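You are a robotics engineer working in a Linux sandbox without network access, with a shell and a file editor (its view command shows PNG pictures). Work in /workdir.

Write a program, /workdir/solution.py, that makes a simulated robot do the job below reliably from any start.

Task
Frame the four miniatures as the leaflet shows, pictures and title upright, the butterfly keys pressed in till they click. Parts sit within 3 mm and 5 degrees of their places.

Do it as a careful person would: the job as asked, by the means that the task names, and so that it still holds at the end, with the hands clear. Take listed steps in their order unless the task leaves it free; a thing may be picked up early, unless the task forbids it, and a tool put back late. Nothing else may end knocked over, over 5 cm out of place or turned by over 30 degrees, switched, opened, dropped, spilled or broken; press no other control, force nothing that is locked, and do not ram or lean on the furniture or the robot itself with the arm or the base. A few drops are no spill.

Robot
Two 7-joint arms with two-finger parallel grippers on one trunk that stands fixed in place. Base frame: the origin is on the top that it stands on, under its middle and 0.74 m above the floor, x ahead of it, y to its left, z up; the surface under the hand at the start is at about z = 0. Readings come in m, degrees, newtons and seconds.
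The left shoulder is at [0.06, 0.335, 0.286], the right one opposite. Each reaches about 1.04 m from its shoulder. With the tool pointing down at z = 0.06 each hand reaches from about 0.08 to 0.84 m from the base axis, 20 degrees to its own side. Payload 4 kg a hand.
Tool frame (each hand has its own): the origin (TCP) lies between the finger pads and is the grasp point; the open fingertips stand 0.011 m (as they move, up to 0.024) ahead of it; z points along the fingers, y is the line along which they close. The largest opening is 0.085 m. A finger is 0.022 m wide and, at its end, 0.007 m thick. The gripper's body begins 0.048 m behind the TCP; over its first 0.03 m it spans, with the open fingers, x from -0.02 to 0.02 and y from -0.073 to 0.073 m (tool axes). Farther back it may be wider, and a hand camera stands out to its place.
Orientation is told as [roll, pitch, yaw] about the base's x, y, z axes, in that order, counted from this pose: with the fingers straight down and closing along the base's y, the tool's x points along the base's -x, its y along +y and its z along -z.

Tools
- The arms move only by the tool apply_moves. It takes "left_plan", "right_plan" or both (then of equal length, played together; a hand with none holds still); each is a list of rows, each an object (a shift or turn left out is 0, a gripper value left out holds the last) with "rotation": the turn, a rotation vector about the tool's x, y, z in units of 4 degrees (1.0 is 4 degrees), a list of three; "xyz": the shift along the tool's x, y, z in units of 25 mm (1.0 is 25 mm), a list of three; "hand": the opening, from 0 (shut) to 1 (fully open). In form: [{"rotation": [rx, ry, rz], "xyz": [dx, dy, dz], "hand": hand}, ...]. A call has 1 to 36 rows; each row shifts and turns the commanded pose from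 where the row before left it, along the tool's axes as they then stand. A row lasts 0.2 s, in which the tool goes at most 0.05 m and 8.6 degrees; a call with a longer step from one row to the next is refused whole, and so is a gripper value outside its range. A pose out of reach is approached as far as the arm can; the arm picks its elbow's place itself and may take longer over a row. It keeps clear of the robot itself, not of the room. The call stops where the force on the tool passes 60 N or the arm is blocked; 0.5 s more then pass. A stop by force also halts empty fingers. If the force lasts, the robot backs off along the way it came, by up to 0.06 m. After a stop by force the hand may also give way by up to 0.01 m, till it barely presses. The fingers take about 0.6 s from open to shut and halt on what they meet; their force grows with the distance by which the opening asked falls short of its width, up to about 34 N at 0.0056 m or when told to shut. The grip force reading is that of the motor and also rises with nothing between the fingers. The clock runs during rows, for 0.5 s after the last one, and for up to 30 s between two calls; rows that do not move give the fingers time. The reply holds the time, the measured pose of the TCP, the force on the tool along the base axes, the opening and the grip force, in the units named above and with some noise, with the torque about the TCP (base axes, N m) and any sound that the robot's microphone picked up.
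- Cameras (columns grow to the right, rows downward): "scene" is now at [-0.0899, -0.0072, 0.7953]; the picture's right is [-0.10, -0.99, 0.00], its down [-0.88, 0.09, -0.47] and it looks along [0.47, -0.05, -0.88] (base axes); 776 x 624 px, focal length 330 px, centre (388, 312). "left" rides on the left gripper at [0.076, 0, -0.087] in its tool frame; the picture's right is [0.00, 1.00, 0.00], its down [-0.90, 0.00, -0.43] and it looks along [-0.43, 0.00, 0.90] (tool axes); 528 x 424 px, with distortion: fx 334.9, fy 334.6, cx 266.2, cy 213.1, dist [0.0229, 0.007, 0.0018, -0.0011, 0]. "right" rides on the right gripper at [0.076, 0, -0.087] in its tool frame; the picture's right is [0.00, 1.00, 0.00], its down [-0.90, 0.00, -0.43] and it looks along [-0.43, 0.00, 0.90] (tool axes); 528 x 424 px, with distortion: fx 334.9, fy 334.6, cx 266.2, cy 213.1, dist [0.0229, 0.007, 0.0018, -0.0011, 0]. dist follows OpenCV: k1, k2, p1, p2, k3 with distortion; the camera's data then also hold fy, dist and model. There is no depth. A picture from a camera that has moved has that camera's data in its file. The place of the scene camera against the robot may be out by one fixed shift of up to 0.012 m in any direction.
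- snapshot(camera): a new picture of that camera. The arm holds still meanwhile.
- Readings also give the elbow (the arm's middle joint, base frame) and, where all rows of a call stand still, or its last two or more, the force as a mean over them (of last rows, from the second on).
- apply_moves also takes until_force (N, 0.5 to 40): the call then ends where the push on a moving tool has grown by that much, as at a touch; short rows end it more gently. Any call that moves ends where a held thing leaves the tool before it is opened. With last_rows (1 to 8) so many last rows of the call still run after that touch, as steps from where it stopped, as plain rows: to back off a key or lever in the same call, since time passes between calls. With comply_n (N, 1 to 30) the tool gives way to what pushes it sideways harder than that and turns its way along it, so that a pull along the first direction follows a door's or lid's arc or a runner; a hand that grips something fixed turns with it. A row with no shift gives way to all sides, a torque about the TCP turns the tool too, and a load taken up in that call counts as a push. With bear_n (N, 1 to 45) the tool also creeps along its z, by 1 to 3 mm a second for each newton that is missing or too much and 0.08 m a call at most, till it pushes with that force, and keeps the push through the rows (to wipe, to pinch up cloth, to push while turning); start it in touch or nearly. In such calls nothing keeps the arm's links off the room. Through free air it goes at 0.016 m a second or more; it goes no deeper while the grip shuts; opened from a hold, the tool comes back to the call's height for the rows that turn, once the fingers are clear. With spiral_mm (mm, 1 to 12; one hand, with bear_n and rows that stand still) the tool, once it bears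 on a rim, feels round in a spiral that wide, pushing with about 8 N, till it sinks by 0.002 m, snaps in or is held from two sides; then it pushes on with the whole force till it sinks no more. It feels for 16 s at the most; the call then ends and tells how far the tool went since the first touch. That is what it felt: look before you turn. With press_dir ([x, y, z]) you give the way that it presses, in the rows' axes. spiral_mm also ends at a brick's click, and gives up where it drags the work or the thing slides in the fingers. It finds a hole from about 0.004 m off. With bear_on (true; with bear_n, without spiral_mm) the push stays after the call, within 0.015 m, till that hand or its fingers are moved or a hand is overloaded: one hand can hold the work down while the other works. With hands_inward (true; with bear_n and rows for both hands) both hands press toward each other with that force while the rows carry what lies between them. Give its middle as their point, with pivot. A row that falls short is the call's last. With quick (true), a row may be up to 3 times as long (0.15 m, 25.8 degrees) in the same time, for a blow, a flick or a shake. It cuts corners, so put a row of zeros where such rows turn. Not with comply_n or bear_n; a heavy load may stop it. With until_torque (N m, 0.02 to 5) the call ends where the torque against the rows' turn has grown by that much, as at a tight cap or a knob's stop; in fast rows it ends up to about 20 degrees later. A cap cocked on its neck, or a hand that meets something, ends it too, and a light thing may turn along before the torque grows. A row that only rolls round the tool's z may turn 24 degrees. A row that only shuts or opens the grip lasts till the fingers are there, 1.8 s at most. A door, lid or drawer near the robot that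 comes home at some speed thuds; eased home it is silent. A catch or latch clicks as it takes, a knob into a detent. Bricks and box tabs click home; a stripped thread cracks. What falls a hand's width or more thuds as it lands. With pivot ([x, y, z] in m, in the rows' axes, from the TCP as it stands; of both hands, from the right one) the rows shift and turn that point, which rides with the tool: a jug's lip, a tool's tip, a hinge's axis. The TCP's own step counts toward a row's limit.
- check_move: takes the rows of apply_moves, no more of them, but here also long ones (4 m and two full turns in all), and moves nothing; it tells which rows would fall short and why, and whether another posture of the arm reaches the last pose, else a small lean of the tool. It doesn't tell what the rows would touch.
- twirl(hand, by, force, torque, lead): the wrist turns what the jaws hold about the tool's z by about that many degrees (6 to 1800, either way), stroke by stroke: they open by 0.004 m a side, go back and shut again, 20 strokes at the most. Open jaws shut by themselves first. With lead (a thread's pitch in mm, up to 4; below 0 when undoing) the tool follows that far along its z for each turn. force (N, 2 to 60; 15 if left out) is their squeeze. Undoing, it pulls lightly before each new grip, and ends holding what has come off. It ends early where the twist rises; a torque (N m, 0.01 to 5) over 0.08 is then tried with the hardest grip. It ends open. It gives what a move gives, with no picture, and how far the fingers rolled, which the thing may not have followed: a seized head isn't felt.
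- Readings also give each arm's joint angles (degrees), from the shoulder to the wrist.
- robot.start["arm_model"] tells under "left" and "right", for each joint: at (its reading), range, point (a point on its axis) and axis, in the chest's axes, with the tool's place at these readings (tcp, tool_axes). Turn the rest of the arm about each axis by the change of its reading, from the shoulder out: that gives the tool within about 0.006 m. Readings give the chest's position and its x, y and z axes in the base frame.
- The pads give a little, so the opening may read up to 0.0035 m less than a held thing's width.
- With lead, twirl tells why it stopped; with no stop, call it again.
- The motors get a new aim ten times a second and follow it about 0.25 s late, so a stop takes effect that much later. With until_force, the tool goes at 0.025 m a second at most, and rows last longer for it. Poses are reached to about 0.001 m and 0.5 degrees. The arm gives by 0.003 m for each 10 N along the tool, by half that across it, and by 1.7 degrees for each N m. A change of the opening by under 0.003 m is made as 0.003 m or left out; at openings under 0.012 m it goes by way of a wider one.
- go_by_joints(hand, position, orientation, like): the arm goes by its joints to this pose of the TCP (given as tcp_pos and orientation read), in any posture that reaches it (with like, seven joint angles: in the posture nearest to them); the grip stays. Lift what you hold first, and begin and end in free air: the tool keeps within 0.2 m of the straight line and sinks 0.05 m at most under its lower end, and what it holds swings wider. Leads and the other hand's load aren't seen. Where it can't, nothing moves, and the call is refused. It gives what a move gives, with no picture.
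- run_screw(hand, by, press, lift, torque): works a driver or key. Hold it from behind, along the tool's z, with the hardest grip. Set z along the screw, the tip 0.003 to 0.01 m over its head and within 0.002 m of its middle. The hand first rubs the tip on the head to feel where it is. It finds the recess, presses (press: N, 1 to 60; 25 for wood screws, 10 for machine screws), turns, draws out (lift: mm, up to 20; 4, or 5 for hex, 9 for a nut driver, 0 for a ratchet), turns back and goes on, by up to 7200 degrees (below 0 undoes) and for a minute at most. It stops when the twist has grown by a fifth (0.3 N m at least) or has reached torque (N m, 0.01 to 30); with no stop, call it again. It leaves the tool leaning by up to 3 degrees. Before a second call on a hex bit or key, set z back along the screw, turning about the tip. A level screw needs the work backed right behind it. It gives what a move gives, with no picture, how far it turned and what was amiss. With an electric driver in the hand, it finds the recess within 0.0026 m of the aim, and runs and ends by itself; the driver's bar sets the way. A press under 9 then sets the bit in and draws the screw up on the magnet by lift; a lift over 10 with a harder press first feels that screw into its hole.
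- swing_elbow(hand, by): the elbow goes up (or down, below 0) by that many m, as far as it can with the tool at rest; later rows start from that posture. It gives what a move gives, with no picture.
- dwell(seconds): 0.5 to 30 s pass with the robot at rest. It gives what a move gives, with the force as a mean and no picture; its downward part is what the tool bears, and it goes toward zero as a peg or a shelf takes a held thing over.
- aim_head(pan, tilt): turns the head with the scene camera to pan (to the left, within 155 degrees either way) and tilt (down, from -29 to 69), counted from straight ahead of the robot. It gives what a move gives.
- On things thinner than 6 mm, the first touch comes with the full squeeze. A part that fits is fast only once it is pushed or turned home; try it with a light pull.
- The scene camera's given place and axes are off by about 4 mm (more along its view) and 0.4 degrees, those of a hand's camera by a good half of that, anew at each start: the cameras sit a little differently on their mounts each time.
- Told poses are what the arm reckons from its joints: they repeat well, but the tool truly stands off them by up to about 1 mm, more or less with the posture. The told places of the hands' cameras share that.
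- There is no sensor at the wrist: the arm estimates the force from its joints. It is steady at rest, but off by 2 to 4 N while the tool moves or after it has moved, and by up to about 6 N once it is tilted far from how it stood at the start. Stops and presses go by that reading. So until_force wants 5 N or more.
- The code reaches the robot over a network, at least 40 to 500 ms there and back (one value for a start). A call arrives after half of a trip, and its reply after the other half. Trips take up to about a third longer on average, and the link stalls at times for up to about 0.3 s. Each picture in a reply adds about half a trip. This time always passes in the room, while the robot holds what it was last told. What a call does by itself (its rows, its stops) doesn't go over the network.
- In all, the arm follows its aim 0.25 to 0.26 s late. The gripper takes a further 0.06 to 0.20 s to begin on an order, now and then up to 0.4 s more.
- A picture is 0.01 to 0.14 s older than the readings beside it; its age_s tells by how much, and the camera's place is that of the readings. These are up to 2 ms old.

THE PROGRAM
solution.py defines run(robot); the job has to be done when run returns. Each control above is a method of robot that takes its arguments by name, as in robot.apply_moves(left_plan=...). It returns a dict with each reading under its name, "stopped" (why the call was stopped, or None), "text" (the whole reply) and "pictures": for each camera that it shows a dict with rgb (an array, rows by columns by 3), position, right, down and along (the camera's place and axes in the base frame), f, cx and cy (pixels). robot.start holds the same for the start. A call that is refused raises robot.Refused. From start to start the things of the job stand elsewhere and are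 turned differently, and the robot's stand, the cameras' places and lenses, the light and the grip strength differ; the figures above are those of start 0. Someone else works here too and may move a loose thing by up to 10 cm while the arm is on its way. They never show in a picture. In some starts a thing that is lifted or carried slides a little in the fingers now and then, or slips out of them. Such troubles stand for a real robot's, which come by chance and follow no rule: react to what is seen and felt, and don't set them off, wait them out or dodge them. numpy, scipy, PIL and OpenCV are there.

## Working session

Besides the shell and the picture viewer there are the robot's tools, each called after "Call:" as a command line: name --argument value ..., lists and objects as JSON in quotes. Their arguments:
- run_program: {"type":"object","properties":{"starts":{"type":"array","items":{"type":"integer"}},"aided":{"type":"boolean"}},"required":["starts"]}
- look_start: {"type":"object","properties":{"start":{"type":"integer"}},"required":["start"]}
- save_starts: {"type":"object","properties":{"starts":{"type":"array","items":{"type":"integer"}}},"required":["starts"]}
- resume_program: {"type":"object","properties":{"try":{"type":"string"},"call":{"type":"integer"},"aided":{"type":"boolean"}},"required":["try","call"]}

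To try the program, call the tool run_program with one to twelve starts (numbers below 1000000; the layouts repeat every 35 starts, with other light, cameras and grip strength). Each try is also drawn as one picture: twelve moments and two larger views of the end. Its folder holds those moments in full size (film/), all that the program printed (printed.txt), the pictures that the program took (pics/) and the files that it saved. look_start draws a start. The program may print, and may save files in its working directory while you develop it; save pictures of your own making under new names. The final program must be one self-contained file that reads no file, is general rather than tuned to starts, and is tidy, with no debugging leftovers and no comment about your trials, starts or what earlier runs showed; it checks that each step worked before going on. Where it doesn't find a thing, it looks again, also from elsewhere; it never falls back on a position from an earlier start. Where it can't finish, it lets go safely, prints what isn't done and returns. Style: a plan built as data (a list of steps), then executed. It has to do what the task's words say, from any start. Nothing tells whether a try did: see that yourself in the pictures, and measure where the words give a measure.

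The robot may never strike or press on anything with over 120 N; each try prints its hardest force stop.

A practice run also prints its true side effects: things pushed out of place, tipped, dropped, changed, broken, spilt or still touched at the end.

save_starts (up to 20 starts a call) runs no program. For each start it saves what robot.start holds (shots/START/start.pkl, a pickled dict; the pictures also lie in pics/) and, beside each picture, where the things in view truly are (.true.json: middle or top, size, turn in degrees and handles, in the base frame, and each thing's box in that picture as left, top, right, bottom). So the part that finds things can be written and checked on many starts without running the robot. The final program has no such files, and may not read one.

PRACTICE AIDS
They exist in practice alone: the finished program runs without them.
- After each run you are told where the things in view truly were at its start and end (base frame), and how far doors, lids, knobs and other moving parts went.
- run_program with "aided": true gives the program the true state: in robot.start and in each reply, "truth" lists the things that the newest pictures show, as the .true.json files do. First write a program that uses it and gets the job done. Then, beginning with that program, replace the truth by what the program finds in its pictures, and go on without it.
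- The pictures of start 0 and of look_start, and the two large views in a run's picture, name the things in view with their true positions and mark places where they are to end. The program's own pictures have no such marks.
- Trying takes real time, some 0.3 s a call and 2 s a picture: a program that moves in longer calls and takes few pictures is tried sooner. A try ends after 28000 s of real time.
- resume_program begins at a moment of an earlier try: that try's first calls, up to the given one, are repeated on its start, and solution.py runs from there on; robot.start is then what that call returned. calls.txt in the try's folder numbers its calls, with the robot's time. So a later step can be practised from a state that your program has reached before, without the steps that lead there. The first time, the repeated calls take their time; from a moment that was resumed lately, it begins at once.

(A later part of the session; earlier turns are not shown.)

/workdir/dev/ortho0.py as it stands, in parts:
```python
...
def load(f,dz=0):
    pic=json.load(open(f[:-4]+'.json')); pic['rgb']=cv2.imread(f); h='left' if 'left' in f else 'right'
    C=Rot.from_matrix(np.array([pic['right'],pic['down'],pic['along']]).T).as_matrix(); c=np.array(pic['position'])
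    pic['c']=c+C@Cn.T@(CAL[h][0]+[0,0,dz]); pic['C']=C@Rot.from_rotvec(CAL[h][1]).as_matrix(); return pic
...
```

```bash
cd /workdir; cat dev/ortho0.py; cat dev/kin0.py; cat dev/mont.py; ls shots/0 shots/0/pics; cat shots/0/pics/*scene*.true.json | head -c 5000
```

```text
import json,sys,numpy as np,cv2
sys.path.insert(0,'/workdir/dev')
from lib1 import *
Cn=Rot.from_matrix(np.array([[0,1,0],[-.9031,0,-.4295],[-.4295,0,.9031]]).T).as_matrix()
CAL={'right':(np.array([-2.6,1.0,5.2])*1e-3,np.radians([.05,.13,-.33])),'left':(np.array([-.1,.5,3.9])*1e-3,np.radians([.05,-.1,0]))}
def load(f,dz=0):
    pic=json.load(open(f[:-4]+'.json')); pic['rgb']=cv2.imread(f); h='left' if 'left' in f else 'right'
    C=Rot.from_matrix(np.array([pic['right'],pic['down'],pic['along']]).T).as_matrix(); c=np.array(pic['position'])
    pic['c']=c+C@Cn.T@(CAL[h][0]+[0,0,dz]); pic['C']=C@Rot.from_rotvec(CAL[h][1]).as_matrix(); return pic
def proj(pic,P):
    Q=(P-pic['c'])@pic['C']; x=Q[...,0]/Q[...,2]; y=Q[...,1]/Q[...,2]; k1,k2,p1,p2,k3=pic['dist']; r2=x*x+y*y; g=1+k1*r2+k2*r2*r2
    return np.stack([pic['f']*(x*g+2*p1*x*y+p2*(r2+2*x*x))+pic['cx'],pic['fy']*(y*g+p1*(r2+2*y*y)+2*p2*x*y)+pic['cy']],-1)
def ortho(pic,cx,cy,yaw,z,w,h,ppm,grid=5,gain=1):
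    u,v=np.meshgrid((np.arange(int(w*ppm))-w*ppm/2)/ppm,-(np.arange(int(h*ppm))-h*ppm/2)/ppm)
    P=np.stack([u,v,0*u],-1)*1e-3@Rz(np.radians(yaw)).T+[cx,cy,z]
    uv=proj(pic,P).astype(np.float32); im=cv2.remap(pic['rgb'],uv[...,0],uv[...,1],cv2.INTER_CUBIC)
    im=np.clip(im*float(gain),0,255).astype(np.uint8)
    for a in np.arange(-300,300,grid):
        for b in np.arange(-300,300,grid):
            x,y=int(round(w*ppm/2+a*ppm)),int(round(h*ppm/2-b*ppm))
            if 0<=x<im.shape[1] and 0<=y<im.shape[0]: im[y,x]=(0,255,255); 
            if a==0 and b==0: cv2.circle(im,(x,y),3,(0,0,255),1)
    return im
import numpy as np, math
from scipy.spatial.transform import Rotation as Rot
import cv2
def rv2m(v): return cv2.Rodrigues(np.asarray(v,float))[0]
def m2rv(R): return Rot.from_matrix(R).as_rotvec()
class Kin:
    def __init__(s, start, h):
        m = start['arm_model'][h]; c = np.array(start['chest position']); A = np.array(start['chest axes']).T
        s.q0 = np.radians(m['at']); s.lim = np.radians(m['range'])
        s.pts = np.array(m['point']) @ A.T + c; s.ax = np.array(m['axis']) @ A.T
        s.ax /= np.linalg.norm(s.ax, axis=1)[:, None]
        s.tcp = A @ np.array(m['tcp']) + c; s.R = A @ Rot.from_matrix(np.array(m['tool_axes']).T).as_matrix()
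    def fk(s, q):
        R = np.eye(3); t = np.zeros(3); P = []; X = []
        for i in range(7):
            P.append(R @ s.pts[i] + t); X.append(R @ s.ax[i])
            Ri = rv2m(s.ax[i]*(q[i]-s.q0[i]))
            t = t + R @ (s.pts[i] - Ri @ s.pts[i]); R = R @ Ri
        return R @ s.tcp + t, R @ s.R, np.array(P), np.array(X)
import sys, cv2, numpy as np
# usage: mont.py out cols scale flip files...
out, cols, sc, flip = sys.argv[1], int(sys.argv[2]), float(sys.argv[3]), int(sys.argv[4])
ims=[]
for f in sys.argv[5:]:
    im=cv2.imread(f)
    if flip: im=im[::-1,::-1]
    im=cv2.resize(im,None,fx=sc,fy=sc,interpolation=cv2.INTER_CUBIC if sc>1 else cv2.INTER_AREA)
    cv2.putText(im,'/'.join(f.split('/')[-3::2]),(4,14),0,0.45,(0,255,255),1)
    ims.append(im)
h=max(i.shape[0] for i in ims); w=max(i.shape[1] for i in ims)
W=np.zeros((h*((len(ims)+cols-1)//cols),w*cols,3),np.uint8)
for i,im in enumerate(ims): W[h*(i//cols):h*(i//cols)+im.shape[0],w*(i%cols):w*(i%cols)+im.shape[1]]=im
cv2.imwrite(out,W)
shots/0:
pics
start.pkl

shots/0/pics:
000_left.json
000_left.png
000_left.true.json
000_right.json
000_right.png
000_right.true.json
000_scene.json
000_scene.png
000_scene.true.json
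{"time_s": 0.0, "things": [{"name": "green miniature painting", "centre": [0.5, 0.204, 0.006], "size": [0.056, 0.056, 0.012], "yaw": 154.0, "tilt": 0, "foot_top_z": [0.0, 0.012], "box": [279, 262, 306, 285]}, {"name": "yellow miniature painting", "centre": [0.542, -0.34, 0.006], "size": [0.056, 0.056, 0.012], "yaw": -61.0, "tilt": 0, "foot_top_z": [0.0, 0.012], "box": [459, 236, 486, 258]}, {"name": "red miniature painting", "centre": [0.27, -0.239, 0.006], "size": [0.056, 0.056, 0.012], "yaw": -54.0, "tilt": 0, "foot_top_z": [0.0, 0.012], "box": [444, 316, 474, 345]}, {"name": "blue miniature painting", "centre": [0.451, 0.112, 0.006], "size": [0.056, 0.056, 0.012], "yaw": -3.0, "tilt": 0, "foot_top_z": [0.0, 0.012], "box": [314, 275, 335, 295]}, {"name": "pinned moulding", "centre": [0.285, -0.487, 0.016], "size": [0.224, 0.032, 0.031], "yaw": -1.0, "tilt": 0, "foot_top_z": [0.0, 0.031], "box": [532, 279, 563, 343]}, {"name": "moulding", "centre": [0.298, 0.22, 0.011], "size": [0.224, 0.032, 0.022], "yaw": -19.0, "tilt": 0, "foot_top_z": [0.0, 0.022], "box": [265, 300, 305, 379]}, {"name": "moulding", "centre": [0.435, -0.419, 0.011], "size": [0.224, 0.032, 0.022], "yaw": -3.0, "tilt": 0, "foot_top_z": [0.0, 0.022], "box": [496, 241, 524, 308]}, {"name": "moulding", "centre": [0.243, 0.35, 0.011], "size": [0.224, 0.032, 0.022], "yaw": 165.0, "tilt": 0, "foot_top_z": [0.0, 0.022], "box": [207, 320, 249, 403]}, {"name": "title plate", "centre": [0.431, -0.284, 0.005], "size": [0.076, 0.018, 0.009], "yaw": 77.0, "tilt": 0, "foot_top_z": [0.0, 0.009], "box": [449, 274, 476, 284]}, {"name": "butterfly key", "centre": [0.158, -0.1, 0.007], "size": [0.024, 0.024, 0.013], "yaw": 141.0, "tilt": 0, "foot_top_z": [0.0, 0.013], "box": [409, 371, 416, 382]}, {"name": "butterfly key",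 "centre": [0.516, 0.008, 0.007], "size": [0.024, 0.024, 0.013], "yaw": -53.0, "tilt": 0, "foot_top_z": [0.0, 0.013], "box": [357, 259, 362, 267]}, {"name": "butterfly key", "centre": [0.091, 0.067, 0.007], "size": [0.024, 0.024, 0.013], "yaw": 67.0, "tilt": 0, "foot_top_z": [0.0, 0.013], "box": [341, 407, 352, 416]}, {"name": "butterfly key", "centre": [0.234, 0.103, 0.007], "size": [0.024, 0.024, 0.013], "yaw": 133.0, "tilt": 0, "foot_top_z": [0.0, 0.013], "box": [327, 351, 332, 360]}, {"name": "leaflet", "centre": [0.672, -0.054, 0.133], "size": [0.42, 0.193, 0.265], "yaw": -90.0, "tilt": 0, "foot_top_z": [0.0, 0.265], "box": [289, 131, 451, 252]}, {"name": "frame back", "centre": [0.345, -0.07, 0.015], "size": [0.224, 0.224, 0.018], "yaw": -90.0, "tilt": 0, "foot_top_z": [0.006, 0.024], "box": [349, 273, 440, 354]}, {"name": "shut pencil case", "centre": [0.365, 0.485, 0.017], "size": [0.08, 0.21, 0.033], "yaw": -82.0, "tilt": 0, "foot_top_z": [0.0, 0.033], "box": [162, 284, 202, 364]}]}
```

View /workdir/start0/pics/000_scene.png

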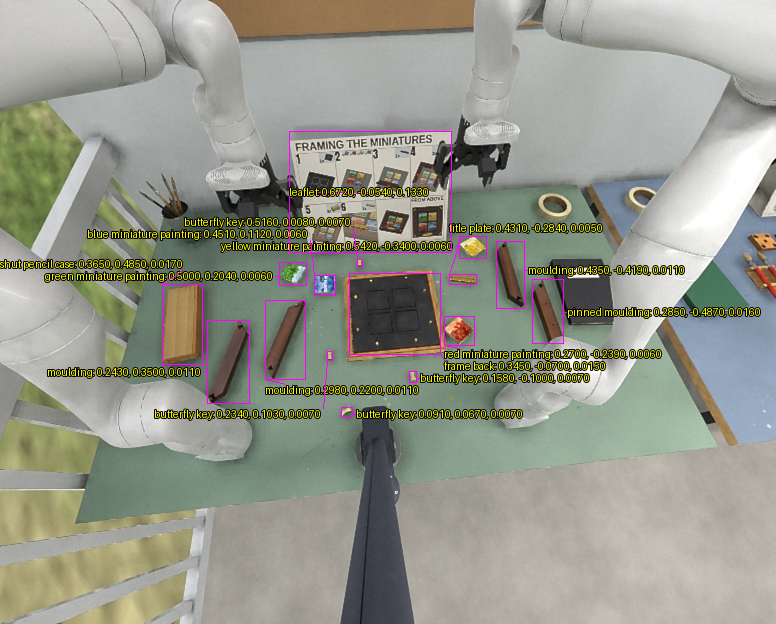

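```bash
cd /workdir; ls runs/004_start0/pics | tr '\n' ' '; ls runs/005_start0 runs/005_start0/pics | tr '\n' ' '; python3 dev/mont.py /tmp/m.png 3 1 0 runs/004_start0/pics/003_*.png runs/004_start0/pics/026_*.png runs/004_start0/pics/033_*.png runs/004_start0/pics/038_*.png runs/004_start0/pics/046_*.png runs/004_start0/pics/055_left.png runs/004_start0/pics/057_left.png runs/004_start0/pics/030_*.png
```

```text
000_left.json 000_left.png 000_right.json 000_right.png 000_scene.json 000_scene.png 003_right.json 003_right.png 006_right.json 006_right.png 008_right.json 008_right.png 010_right.json 010_right.png 013_right.json 013_right.png 015_right.json 015_right.png 017_right.json 017_right.png 020_right.json 020_right.png 022_right.json 022_right.png 026_right.json 026_right.png 028_right.json 028_right.png 030_right.json 030_right.png 033_right.json 033_right.png 035_right.json 035_right.png 038_right.json 038_right.png 041_right.json 041_right.png 043_right.json 043_right.png 046_right.json 046_right.png 048_right.json 048_right.png 051_right.json 051_right.png 055_left.json 055_left.png 057_left.json 057_left.png 059_left.json 059_left.png 062_left.json 062_left.png 065_left.json 065_left.png runs/005_start0: calls.txt film film.png log.pkl pics printed.txt solution.py  runs/005_start0/pics: 000_left.json 000_left.png 000_right.json 000_right.png 000_scene.json 000_scene.png 039_right.json 039_right.png 044_right.json 044_right.png 049_right.json 049_right.png 054_right.json 054_right.png 059_right.json 059_right.png 064_right.json 064_right.png 069_right.json 069_right.png 074_right.json 074_right.png 079_right.json 079_right.png 085_right.json 085_right.png 087_right.json 087_right.png 091_right.json 091_right.png 094_right.json 094_right.png 098_right.json 098_right.png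 100_right.json 100_right.png 104_right.json 104_right.png 106_right.json 106_right.png 112_left.json 112_left.png 114_left.json 114_left.png 118_left.json 118_left.png 120_left.json 120_left.png 123_left.json 123_left.png 125_left.json 125_left.png 129_left.json 129_left.png 131_left.json 131_left.png 
```

View /tmp/m.png

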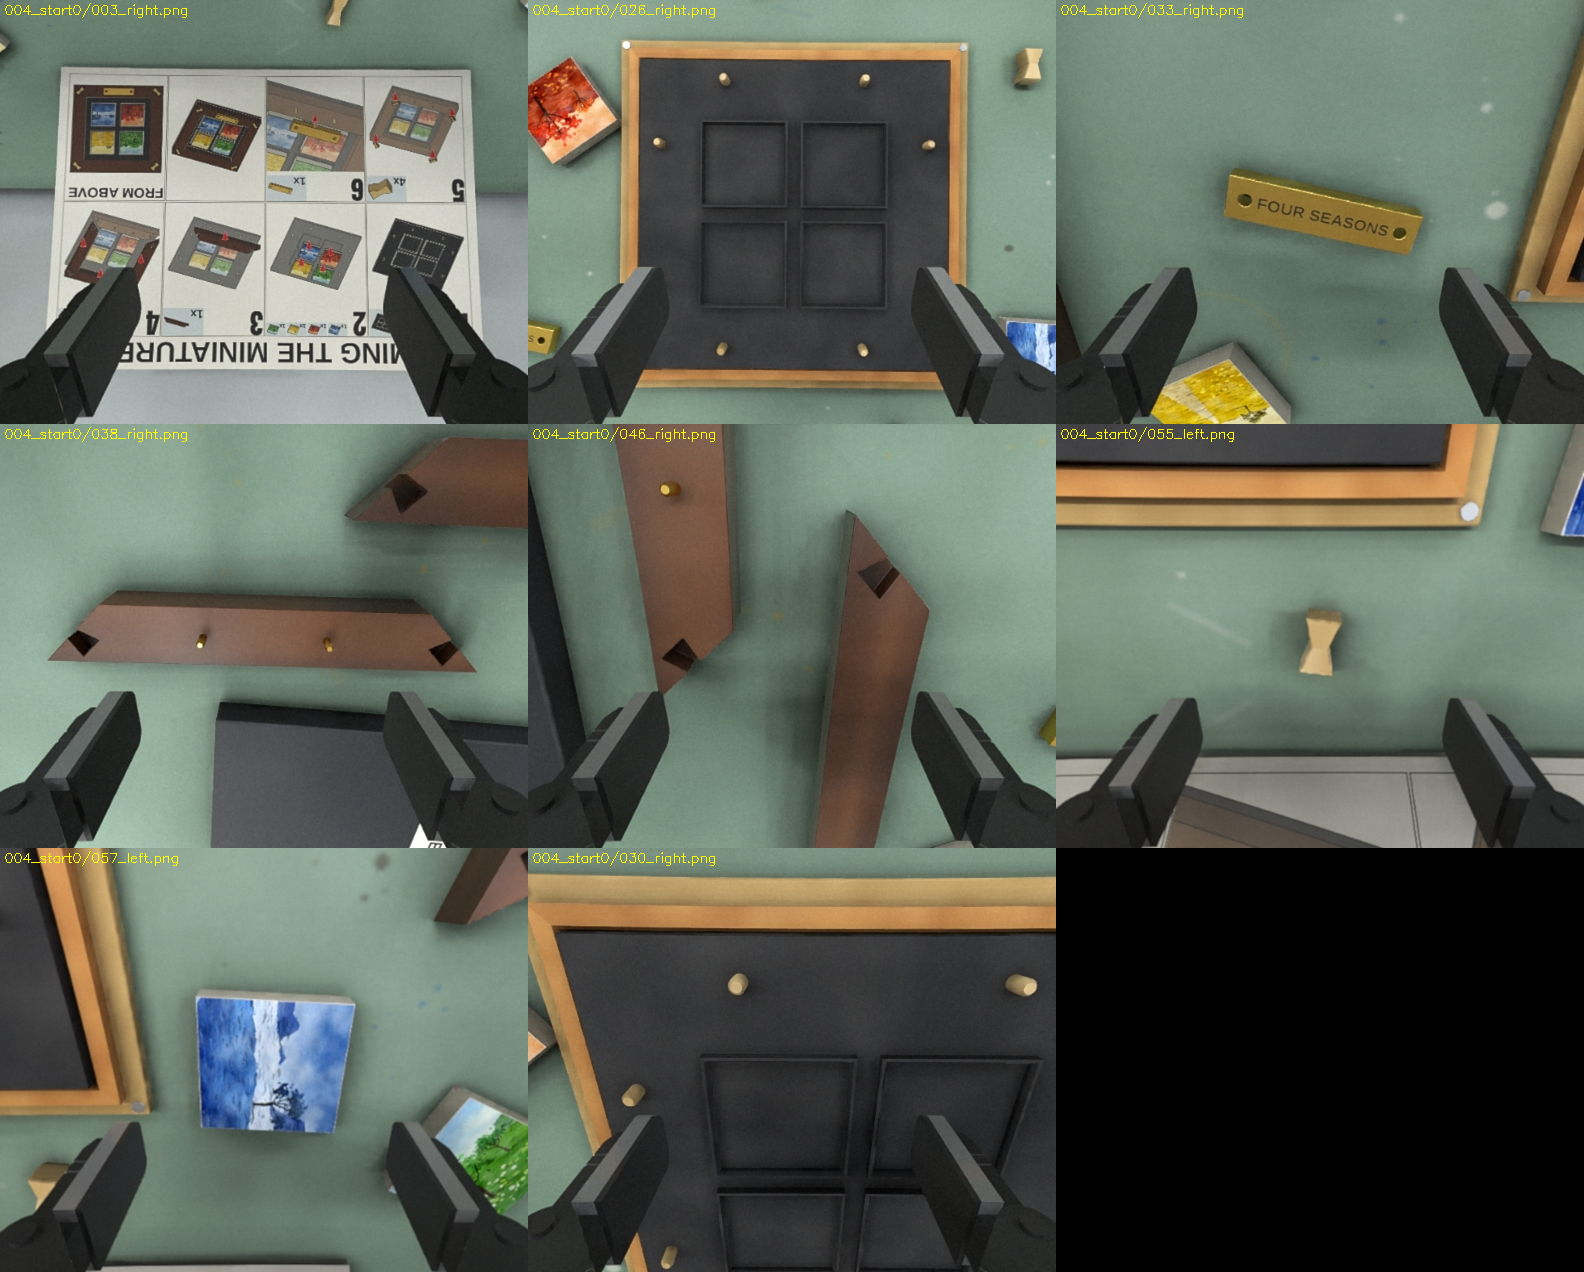

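```bash
cd /workdir; cat > /tmp/gaps.py <<'E'
import json,numpy as np,cv2,glob
def poly(t):
    n=t['name'];c=np.array(t['centre'][:2])*1000;yaw=t['yaw'];sx,sy=np.array(t['size'][:2])*1000
    if 'key' in n: sx,sy=22,22
    if 'frame' in n: sx=sy=259
    p=np.array([[-sx,-sy],[sx,-sy],[sx,sy],[-sx,sy]])/2
    if 'moulding' in n: p=np.array([[-112,-16],[112,-16],[80,16],[-80,16]])
    a=np.radians(yaw);R=np.array([[np.cos(a),-np.sin(a)],[np.sin(a),np.cos(a)]])
    return (p@R.T+c).astype(np.float32)
def dist(a,b):
    return min(min(-cv2.pointPolygonTest(a,tuple(map(float,q)),True) for q in b),min(-cv2.pointPolygonTest(b,tuple(map(float,q)),True) for q in a))
for s in range(20):
    T={}
    for f in glob.glob(f'shots/{s}/pics/*.true.json'):
        for t in json.load(open(f))['things']: T[(t['name'],tuple(t['centre']))]=t
    T=list(T.values()); out=[]
    for i,a in enumerate(T):
        for b in T[:i]:
            d=dist(poly(a),poly(b))
            if d<28: out.append((round(d),a['name'].split()[0][:5],b['name'].split()[0][:5]))
    print(s,len(T),sorted(out)[:7])
E
python3 /tmp/gaps.py; python3 -c "
import pickle,numpy as np
s=pickle.load(open('shots/0/start.pkl','rb')); print({k:v for k,v in s.items() if k not in('pictures','arm_model','text')}); print(s['arm_model']['left'])"
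```

```text
0 16 [(0, 'frame', 'red'), (23, 'frame', 'blue'), (26, 'frame', 'butte'), (28, 'frame', 'butte')]
1 16 [(16, 'frame', 'red'), (20, 'butte', 'blue'), (21, 'leafl', 'red'), (27, 'butte', 'green'), (27, 'butte', 'mould')]
2 16 [(8, 'frame', 'butte')]
3 16 [(7, 'frame', 'green'), (16, 'frame', 'mould'), (18, 'frame', 'red'), (24, 'mould', 'green'), (28, 'mould', 'blue')]
4 16 [(1, 'frame', 'red'), (8, 'frame', 'butte'), (9, 'frame', 'blue'), (17, 'frame', 'green'), (20, 'leafl', 'blue'), (20, 'leafl', 'red')]
5 16 [(15, 'frame', 'mould'), (19, 'frame', 'butte'), (20, 'mould', 'yello')]
6 16 [(4, 'frame', 'butte'), (16, 'mould', 'green'), (18, 'butte', 'mould'), (22, 'leafl', 'blue')]
7 16 [(3, 'frame', 'butte'), (9, 'frame', 'red'), (16, 'leafl', 'green'), (25, 'leafl', 'pinne')]
8 16 [(8, 'frame', 'butte'), (8, 'frame', 'mould'), (11, 'frame', 'green'), (20, 'butte', 'green'), (25, 'frame', 'title')]
9 16 []
10 15 [(1, 'frame', 'green'), (16, 'frame', 'butte'), (19, 'leafl', 'green'), (19, 'mould', 'pinne'), (21, 'frame', 'yello'), (24, 'butte', 'mould')]
11 16 []
12 16 [(4, 'frame', 'blue'), (8, 'frame', 'butte'), (22, 'mould', 'pinne')]
13 16 [(5, 'frame', 'yello'), (26, 'frame', 'blue')]
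14 15 [(7, 'frame', 'butte'), (10, 'frame', 'butte'), (22, 'frame', 'blue'), (24, 'mould', 'red')]
15 16 [(2, 'frame', 'green'), (5, 'frame', 'butte')]
16 16 [(3, 'frame', 'green'), (3, 'frame', 'red'), (10, 'frame', 'yello'), (17, 'leafl', 'yello'), (28, 'frame', 'butte')]
17 16 [(5, 'frame', 'red'), (20, 'frame', 'butte'), (21, 'shut', 'blue'), (24, 'mould', 'blue'), (25, 'frame', 'butte'), (26, 'leafl', 'red')]
18 16 [(2, 'frame', 'yello'), (7, 'frame', 'butte'), (21, 'frame', 'butte'), (21, 'mould', 'blue'), (22, 'frame', 'mould'), (23, 'frame', 'title'), (23, 'leafl', 'yello')]
19 16 [(2, 'frame', 'title'), (24, 'butte', 'mould')]
{'stopped': None, 'time_s': 0.0, 'left_tcp_pos': [0.4259, 0.175, 0.2988], 'left_orientation': [0.0, 0.0, 0.1], 'left_wrist_force': [0.0, 0.0, 0.0], 'left_torque': [0.0, 0.0, 0.0], 'left_grip_width': 0.0851, 'left_finger_force': 0.1, 'left_joint angles': [-3.2, 16.1, -34.0, 92.2, 9.3, 74.6, 147.7], 'left_elbow': [0.1731, 0.343, 0.6909], 'right_tcp_pos': [0.488, -0.2399, 0.3046], 'right_orientation': [0.2, -0.2, -0.3], 'right_wrist_force': [0.0, 0.0, 0.0], 'right_torque': [0.0, 0.0, 0.0], 'right_grip_width': 0.0851, 'right_finger_force': 0.1, 'right_joint angles': [-27.5, 30.8, -64.6, 83.7, 27.7, 82.6, 142.5], 'right_elbow': [0.242, -0.4351, 0.6501], 'chest position': [-0.0002, -0.0, 0.2859], 'chest axes': [[1.0, -0.0004, 0.0], [0.0004, 1.0, 0.0], [0.0, 0.0, 1.0]], 'head pan, tilt': [-5.9, 62.1]}
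{'at': [-3.16, 16.13, -33.97, 92.17, 9.26, 74.57, 147.68], 'range': [[-175.0, 175.0], [-126.0, 126.0], [-175.0, 175.0], [2.0, 145.0], [-175.0, 175.0], [-117.0, 117.0], [-175.0, 175.0]], 'point': [[0.06, 0.33, -0.1283], [0.0597, 0.3354, 0.0], [0.1177, 0.345, 0.2021], [0.1729, 0.3427, 0.4052], [0.3397, 0.23, 0.3506], [0.426, 0.1754, 0.3224], [0.4258, 0.1753, 0.1549]], 'axis': [[0.0, 0.0, -1.0], [-0.0551, 0.9985, 0.0], [0.2774, 0.0153, 0.9606], [0.4903, 0.8576, -0.1552], [0.8151, -0.5143, -0.2666], [0.5336, 0.8458, -0.0002], [-0.0005, 0.0002, -1.0]], 'slides': [False, False, False, False, False, False, False], 'tcp': [0.4257, 0.1753, 0.0129], 'tool_axes': [[-1.0, -0.0013, 0.0005], [-0.0013, 1.0, 0.0002], [-0.0005, 0.0002, -1.0]]}
```

```bash
cd /workdir; python3 - <<'E'
import pickle,numpy as np,cv2
L=pickle.load(open('runs/005_start0/log.pkl','rb'))
for i,(h,tag,pic,r,t) in enumerate(L): print(i,h,tag,np.round(np.array(r[h+'_tcp_pos'])*1000),r[h+'_orientation'],r[h+'_grip_width'])
E
python3 dev/mont.py /tmp/m.png 3 1 0 runs/005_start0/pics/0{39,44,49,54,59,64,69,74,79}_right.png
```

```text
0 right finger [ 521. -151.   35.] [0.0, 0.0, -0.1] 0.0851
1 right finger [ 519. -150.   34.] [0.0, 0.0, -0.1] 0.0683
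2 right finger [ 519. -150.   35.] [0.1, 0.0, -0.1] 0.0564
3 right finger [ 520. -150.   35.] [0.1, 0.0, -0.1] 0.0423
4 right finger [ 520. -150.   35.] [0.1, 0.0, -0.1] 0.0324
5 right finger [ 519. -150.   35.] [0.1, 0.0, -0.1] 0.0244
6 right finger [ 519. -150.   35.] [0.1, 0.0, -0.1] 0.0173
7 right finger [ 519. -151.   35.] [0.1, 0.0, -0.1] 0.0124
8 right finger [ 520. -150.   35.] [0.1, 0.0, -0.1] 0.0
9 right frame [331. -70. 186.] [-0.1, 10.0, 0.0] 0.0851
10 right frame [340. -70.  99.] [-0.2, 0.2, -0.1] 0.0851
11 right frame [345. -56. 186.] [0.2, 9.8, -89.9] 0.0851
12 right frame [345. -65.  99.] [-0.1, 0.0, -90.1] 0.0851
13 right frame [358. -68. 186.] [0.3, 10.2, -169.7] 0.0851
14 right frame [350. -69. 100.] [-0.1, -0.2, -170.0] 0.0851
15 right frame [348. -84. 186.] [0.0, 9.7, 100.0] 0.0851
16 right frame [346. -76.  99.] [0.0, 0.2, 99.8] 0.0851
17 left frame [331. -70. 186.] [0.2, 9.9, 0.3] 0.0851
18 left frame [340. -70. 100.] [0.0, 0.2, 0.0] 0.0851
19 left frame [345. -56. 186.] [-0.2, 10.0, -90.2] 0.0851
20 left frame [346. -65. 100.] [-0.2, 0.3, -90.2] 0.0851
21 left frame [359. -68. 186.] [0.0, 9.9, -170.2] 0.0851
22 left frame [350. -69. 100.] [0.0, -0.3, -170.1] 0.0851
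23 left frame [348. -84. 186.] [0.1, 9.8, 100.1] 0.0851
24 left frame [345. -75. 100.] [0.2, 0.0, 100.1] 0.0851
```

View /tmp/m.png

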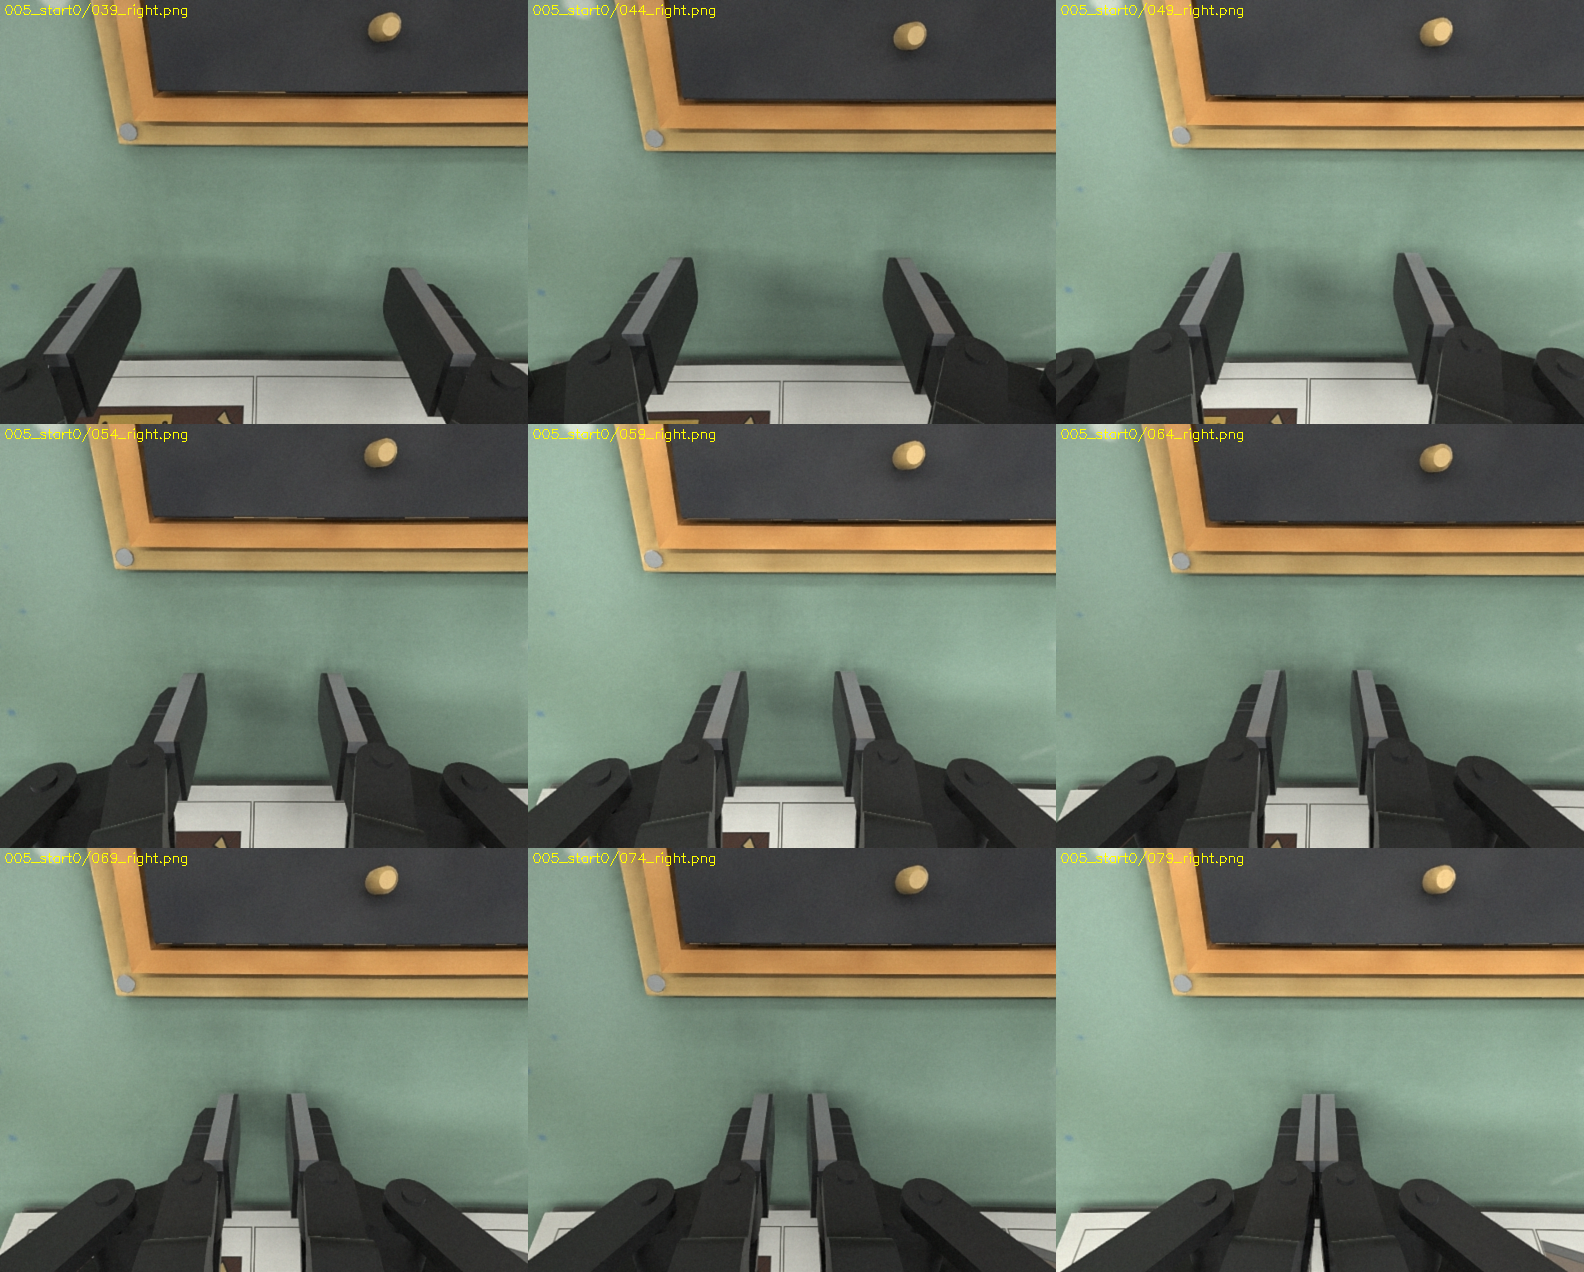

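```bash
cd /workdir; ls runs/006_start13/pics | grep png | tr '\n' ' '; python3 - <<'E'
import cv2,numpy as np,glob
def crop(f,x,y,r,s): 
    im=cv2.imread(f)[max(y-r,0):y+r,max(x-r,0):x+r]; return cv2.resize(im,(400,400),interpolation=cv2.INTER_CUBIC)
a=[crop('runs/005_start0/pics/079_right.png',326,33,28,0),crop('runs/004_start0/pics/030_right.png',493,137,28,0),crop('runs/004_start0/pics/055_left.png',266,218,45,0),crop('runs/004_start0/pics/059_left.png',266,212,50,0)]
fs=sorted(glob.glob('runs/006_start13/pics/*_right.png'))[1:5]
b=[cv2.resize(cv2.imread(f),(400,321)) for f in fs]
cv2.imwrite('/tmp/m.png',np.vstack([np.hstack(a),np.hstack(b)]))
E
```

```text
000_left.png 000_right.png 000_scene.png 003_left.png 006_right.png 009_right.png 013_right.png 015_right.png 018_right.png 021_right.png 022_scene.png 
```

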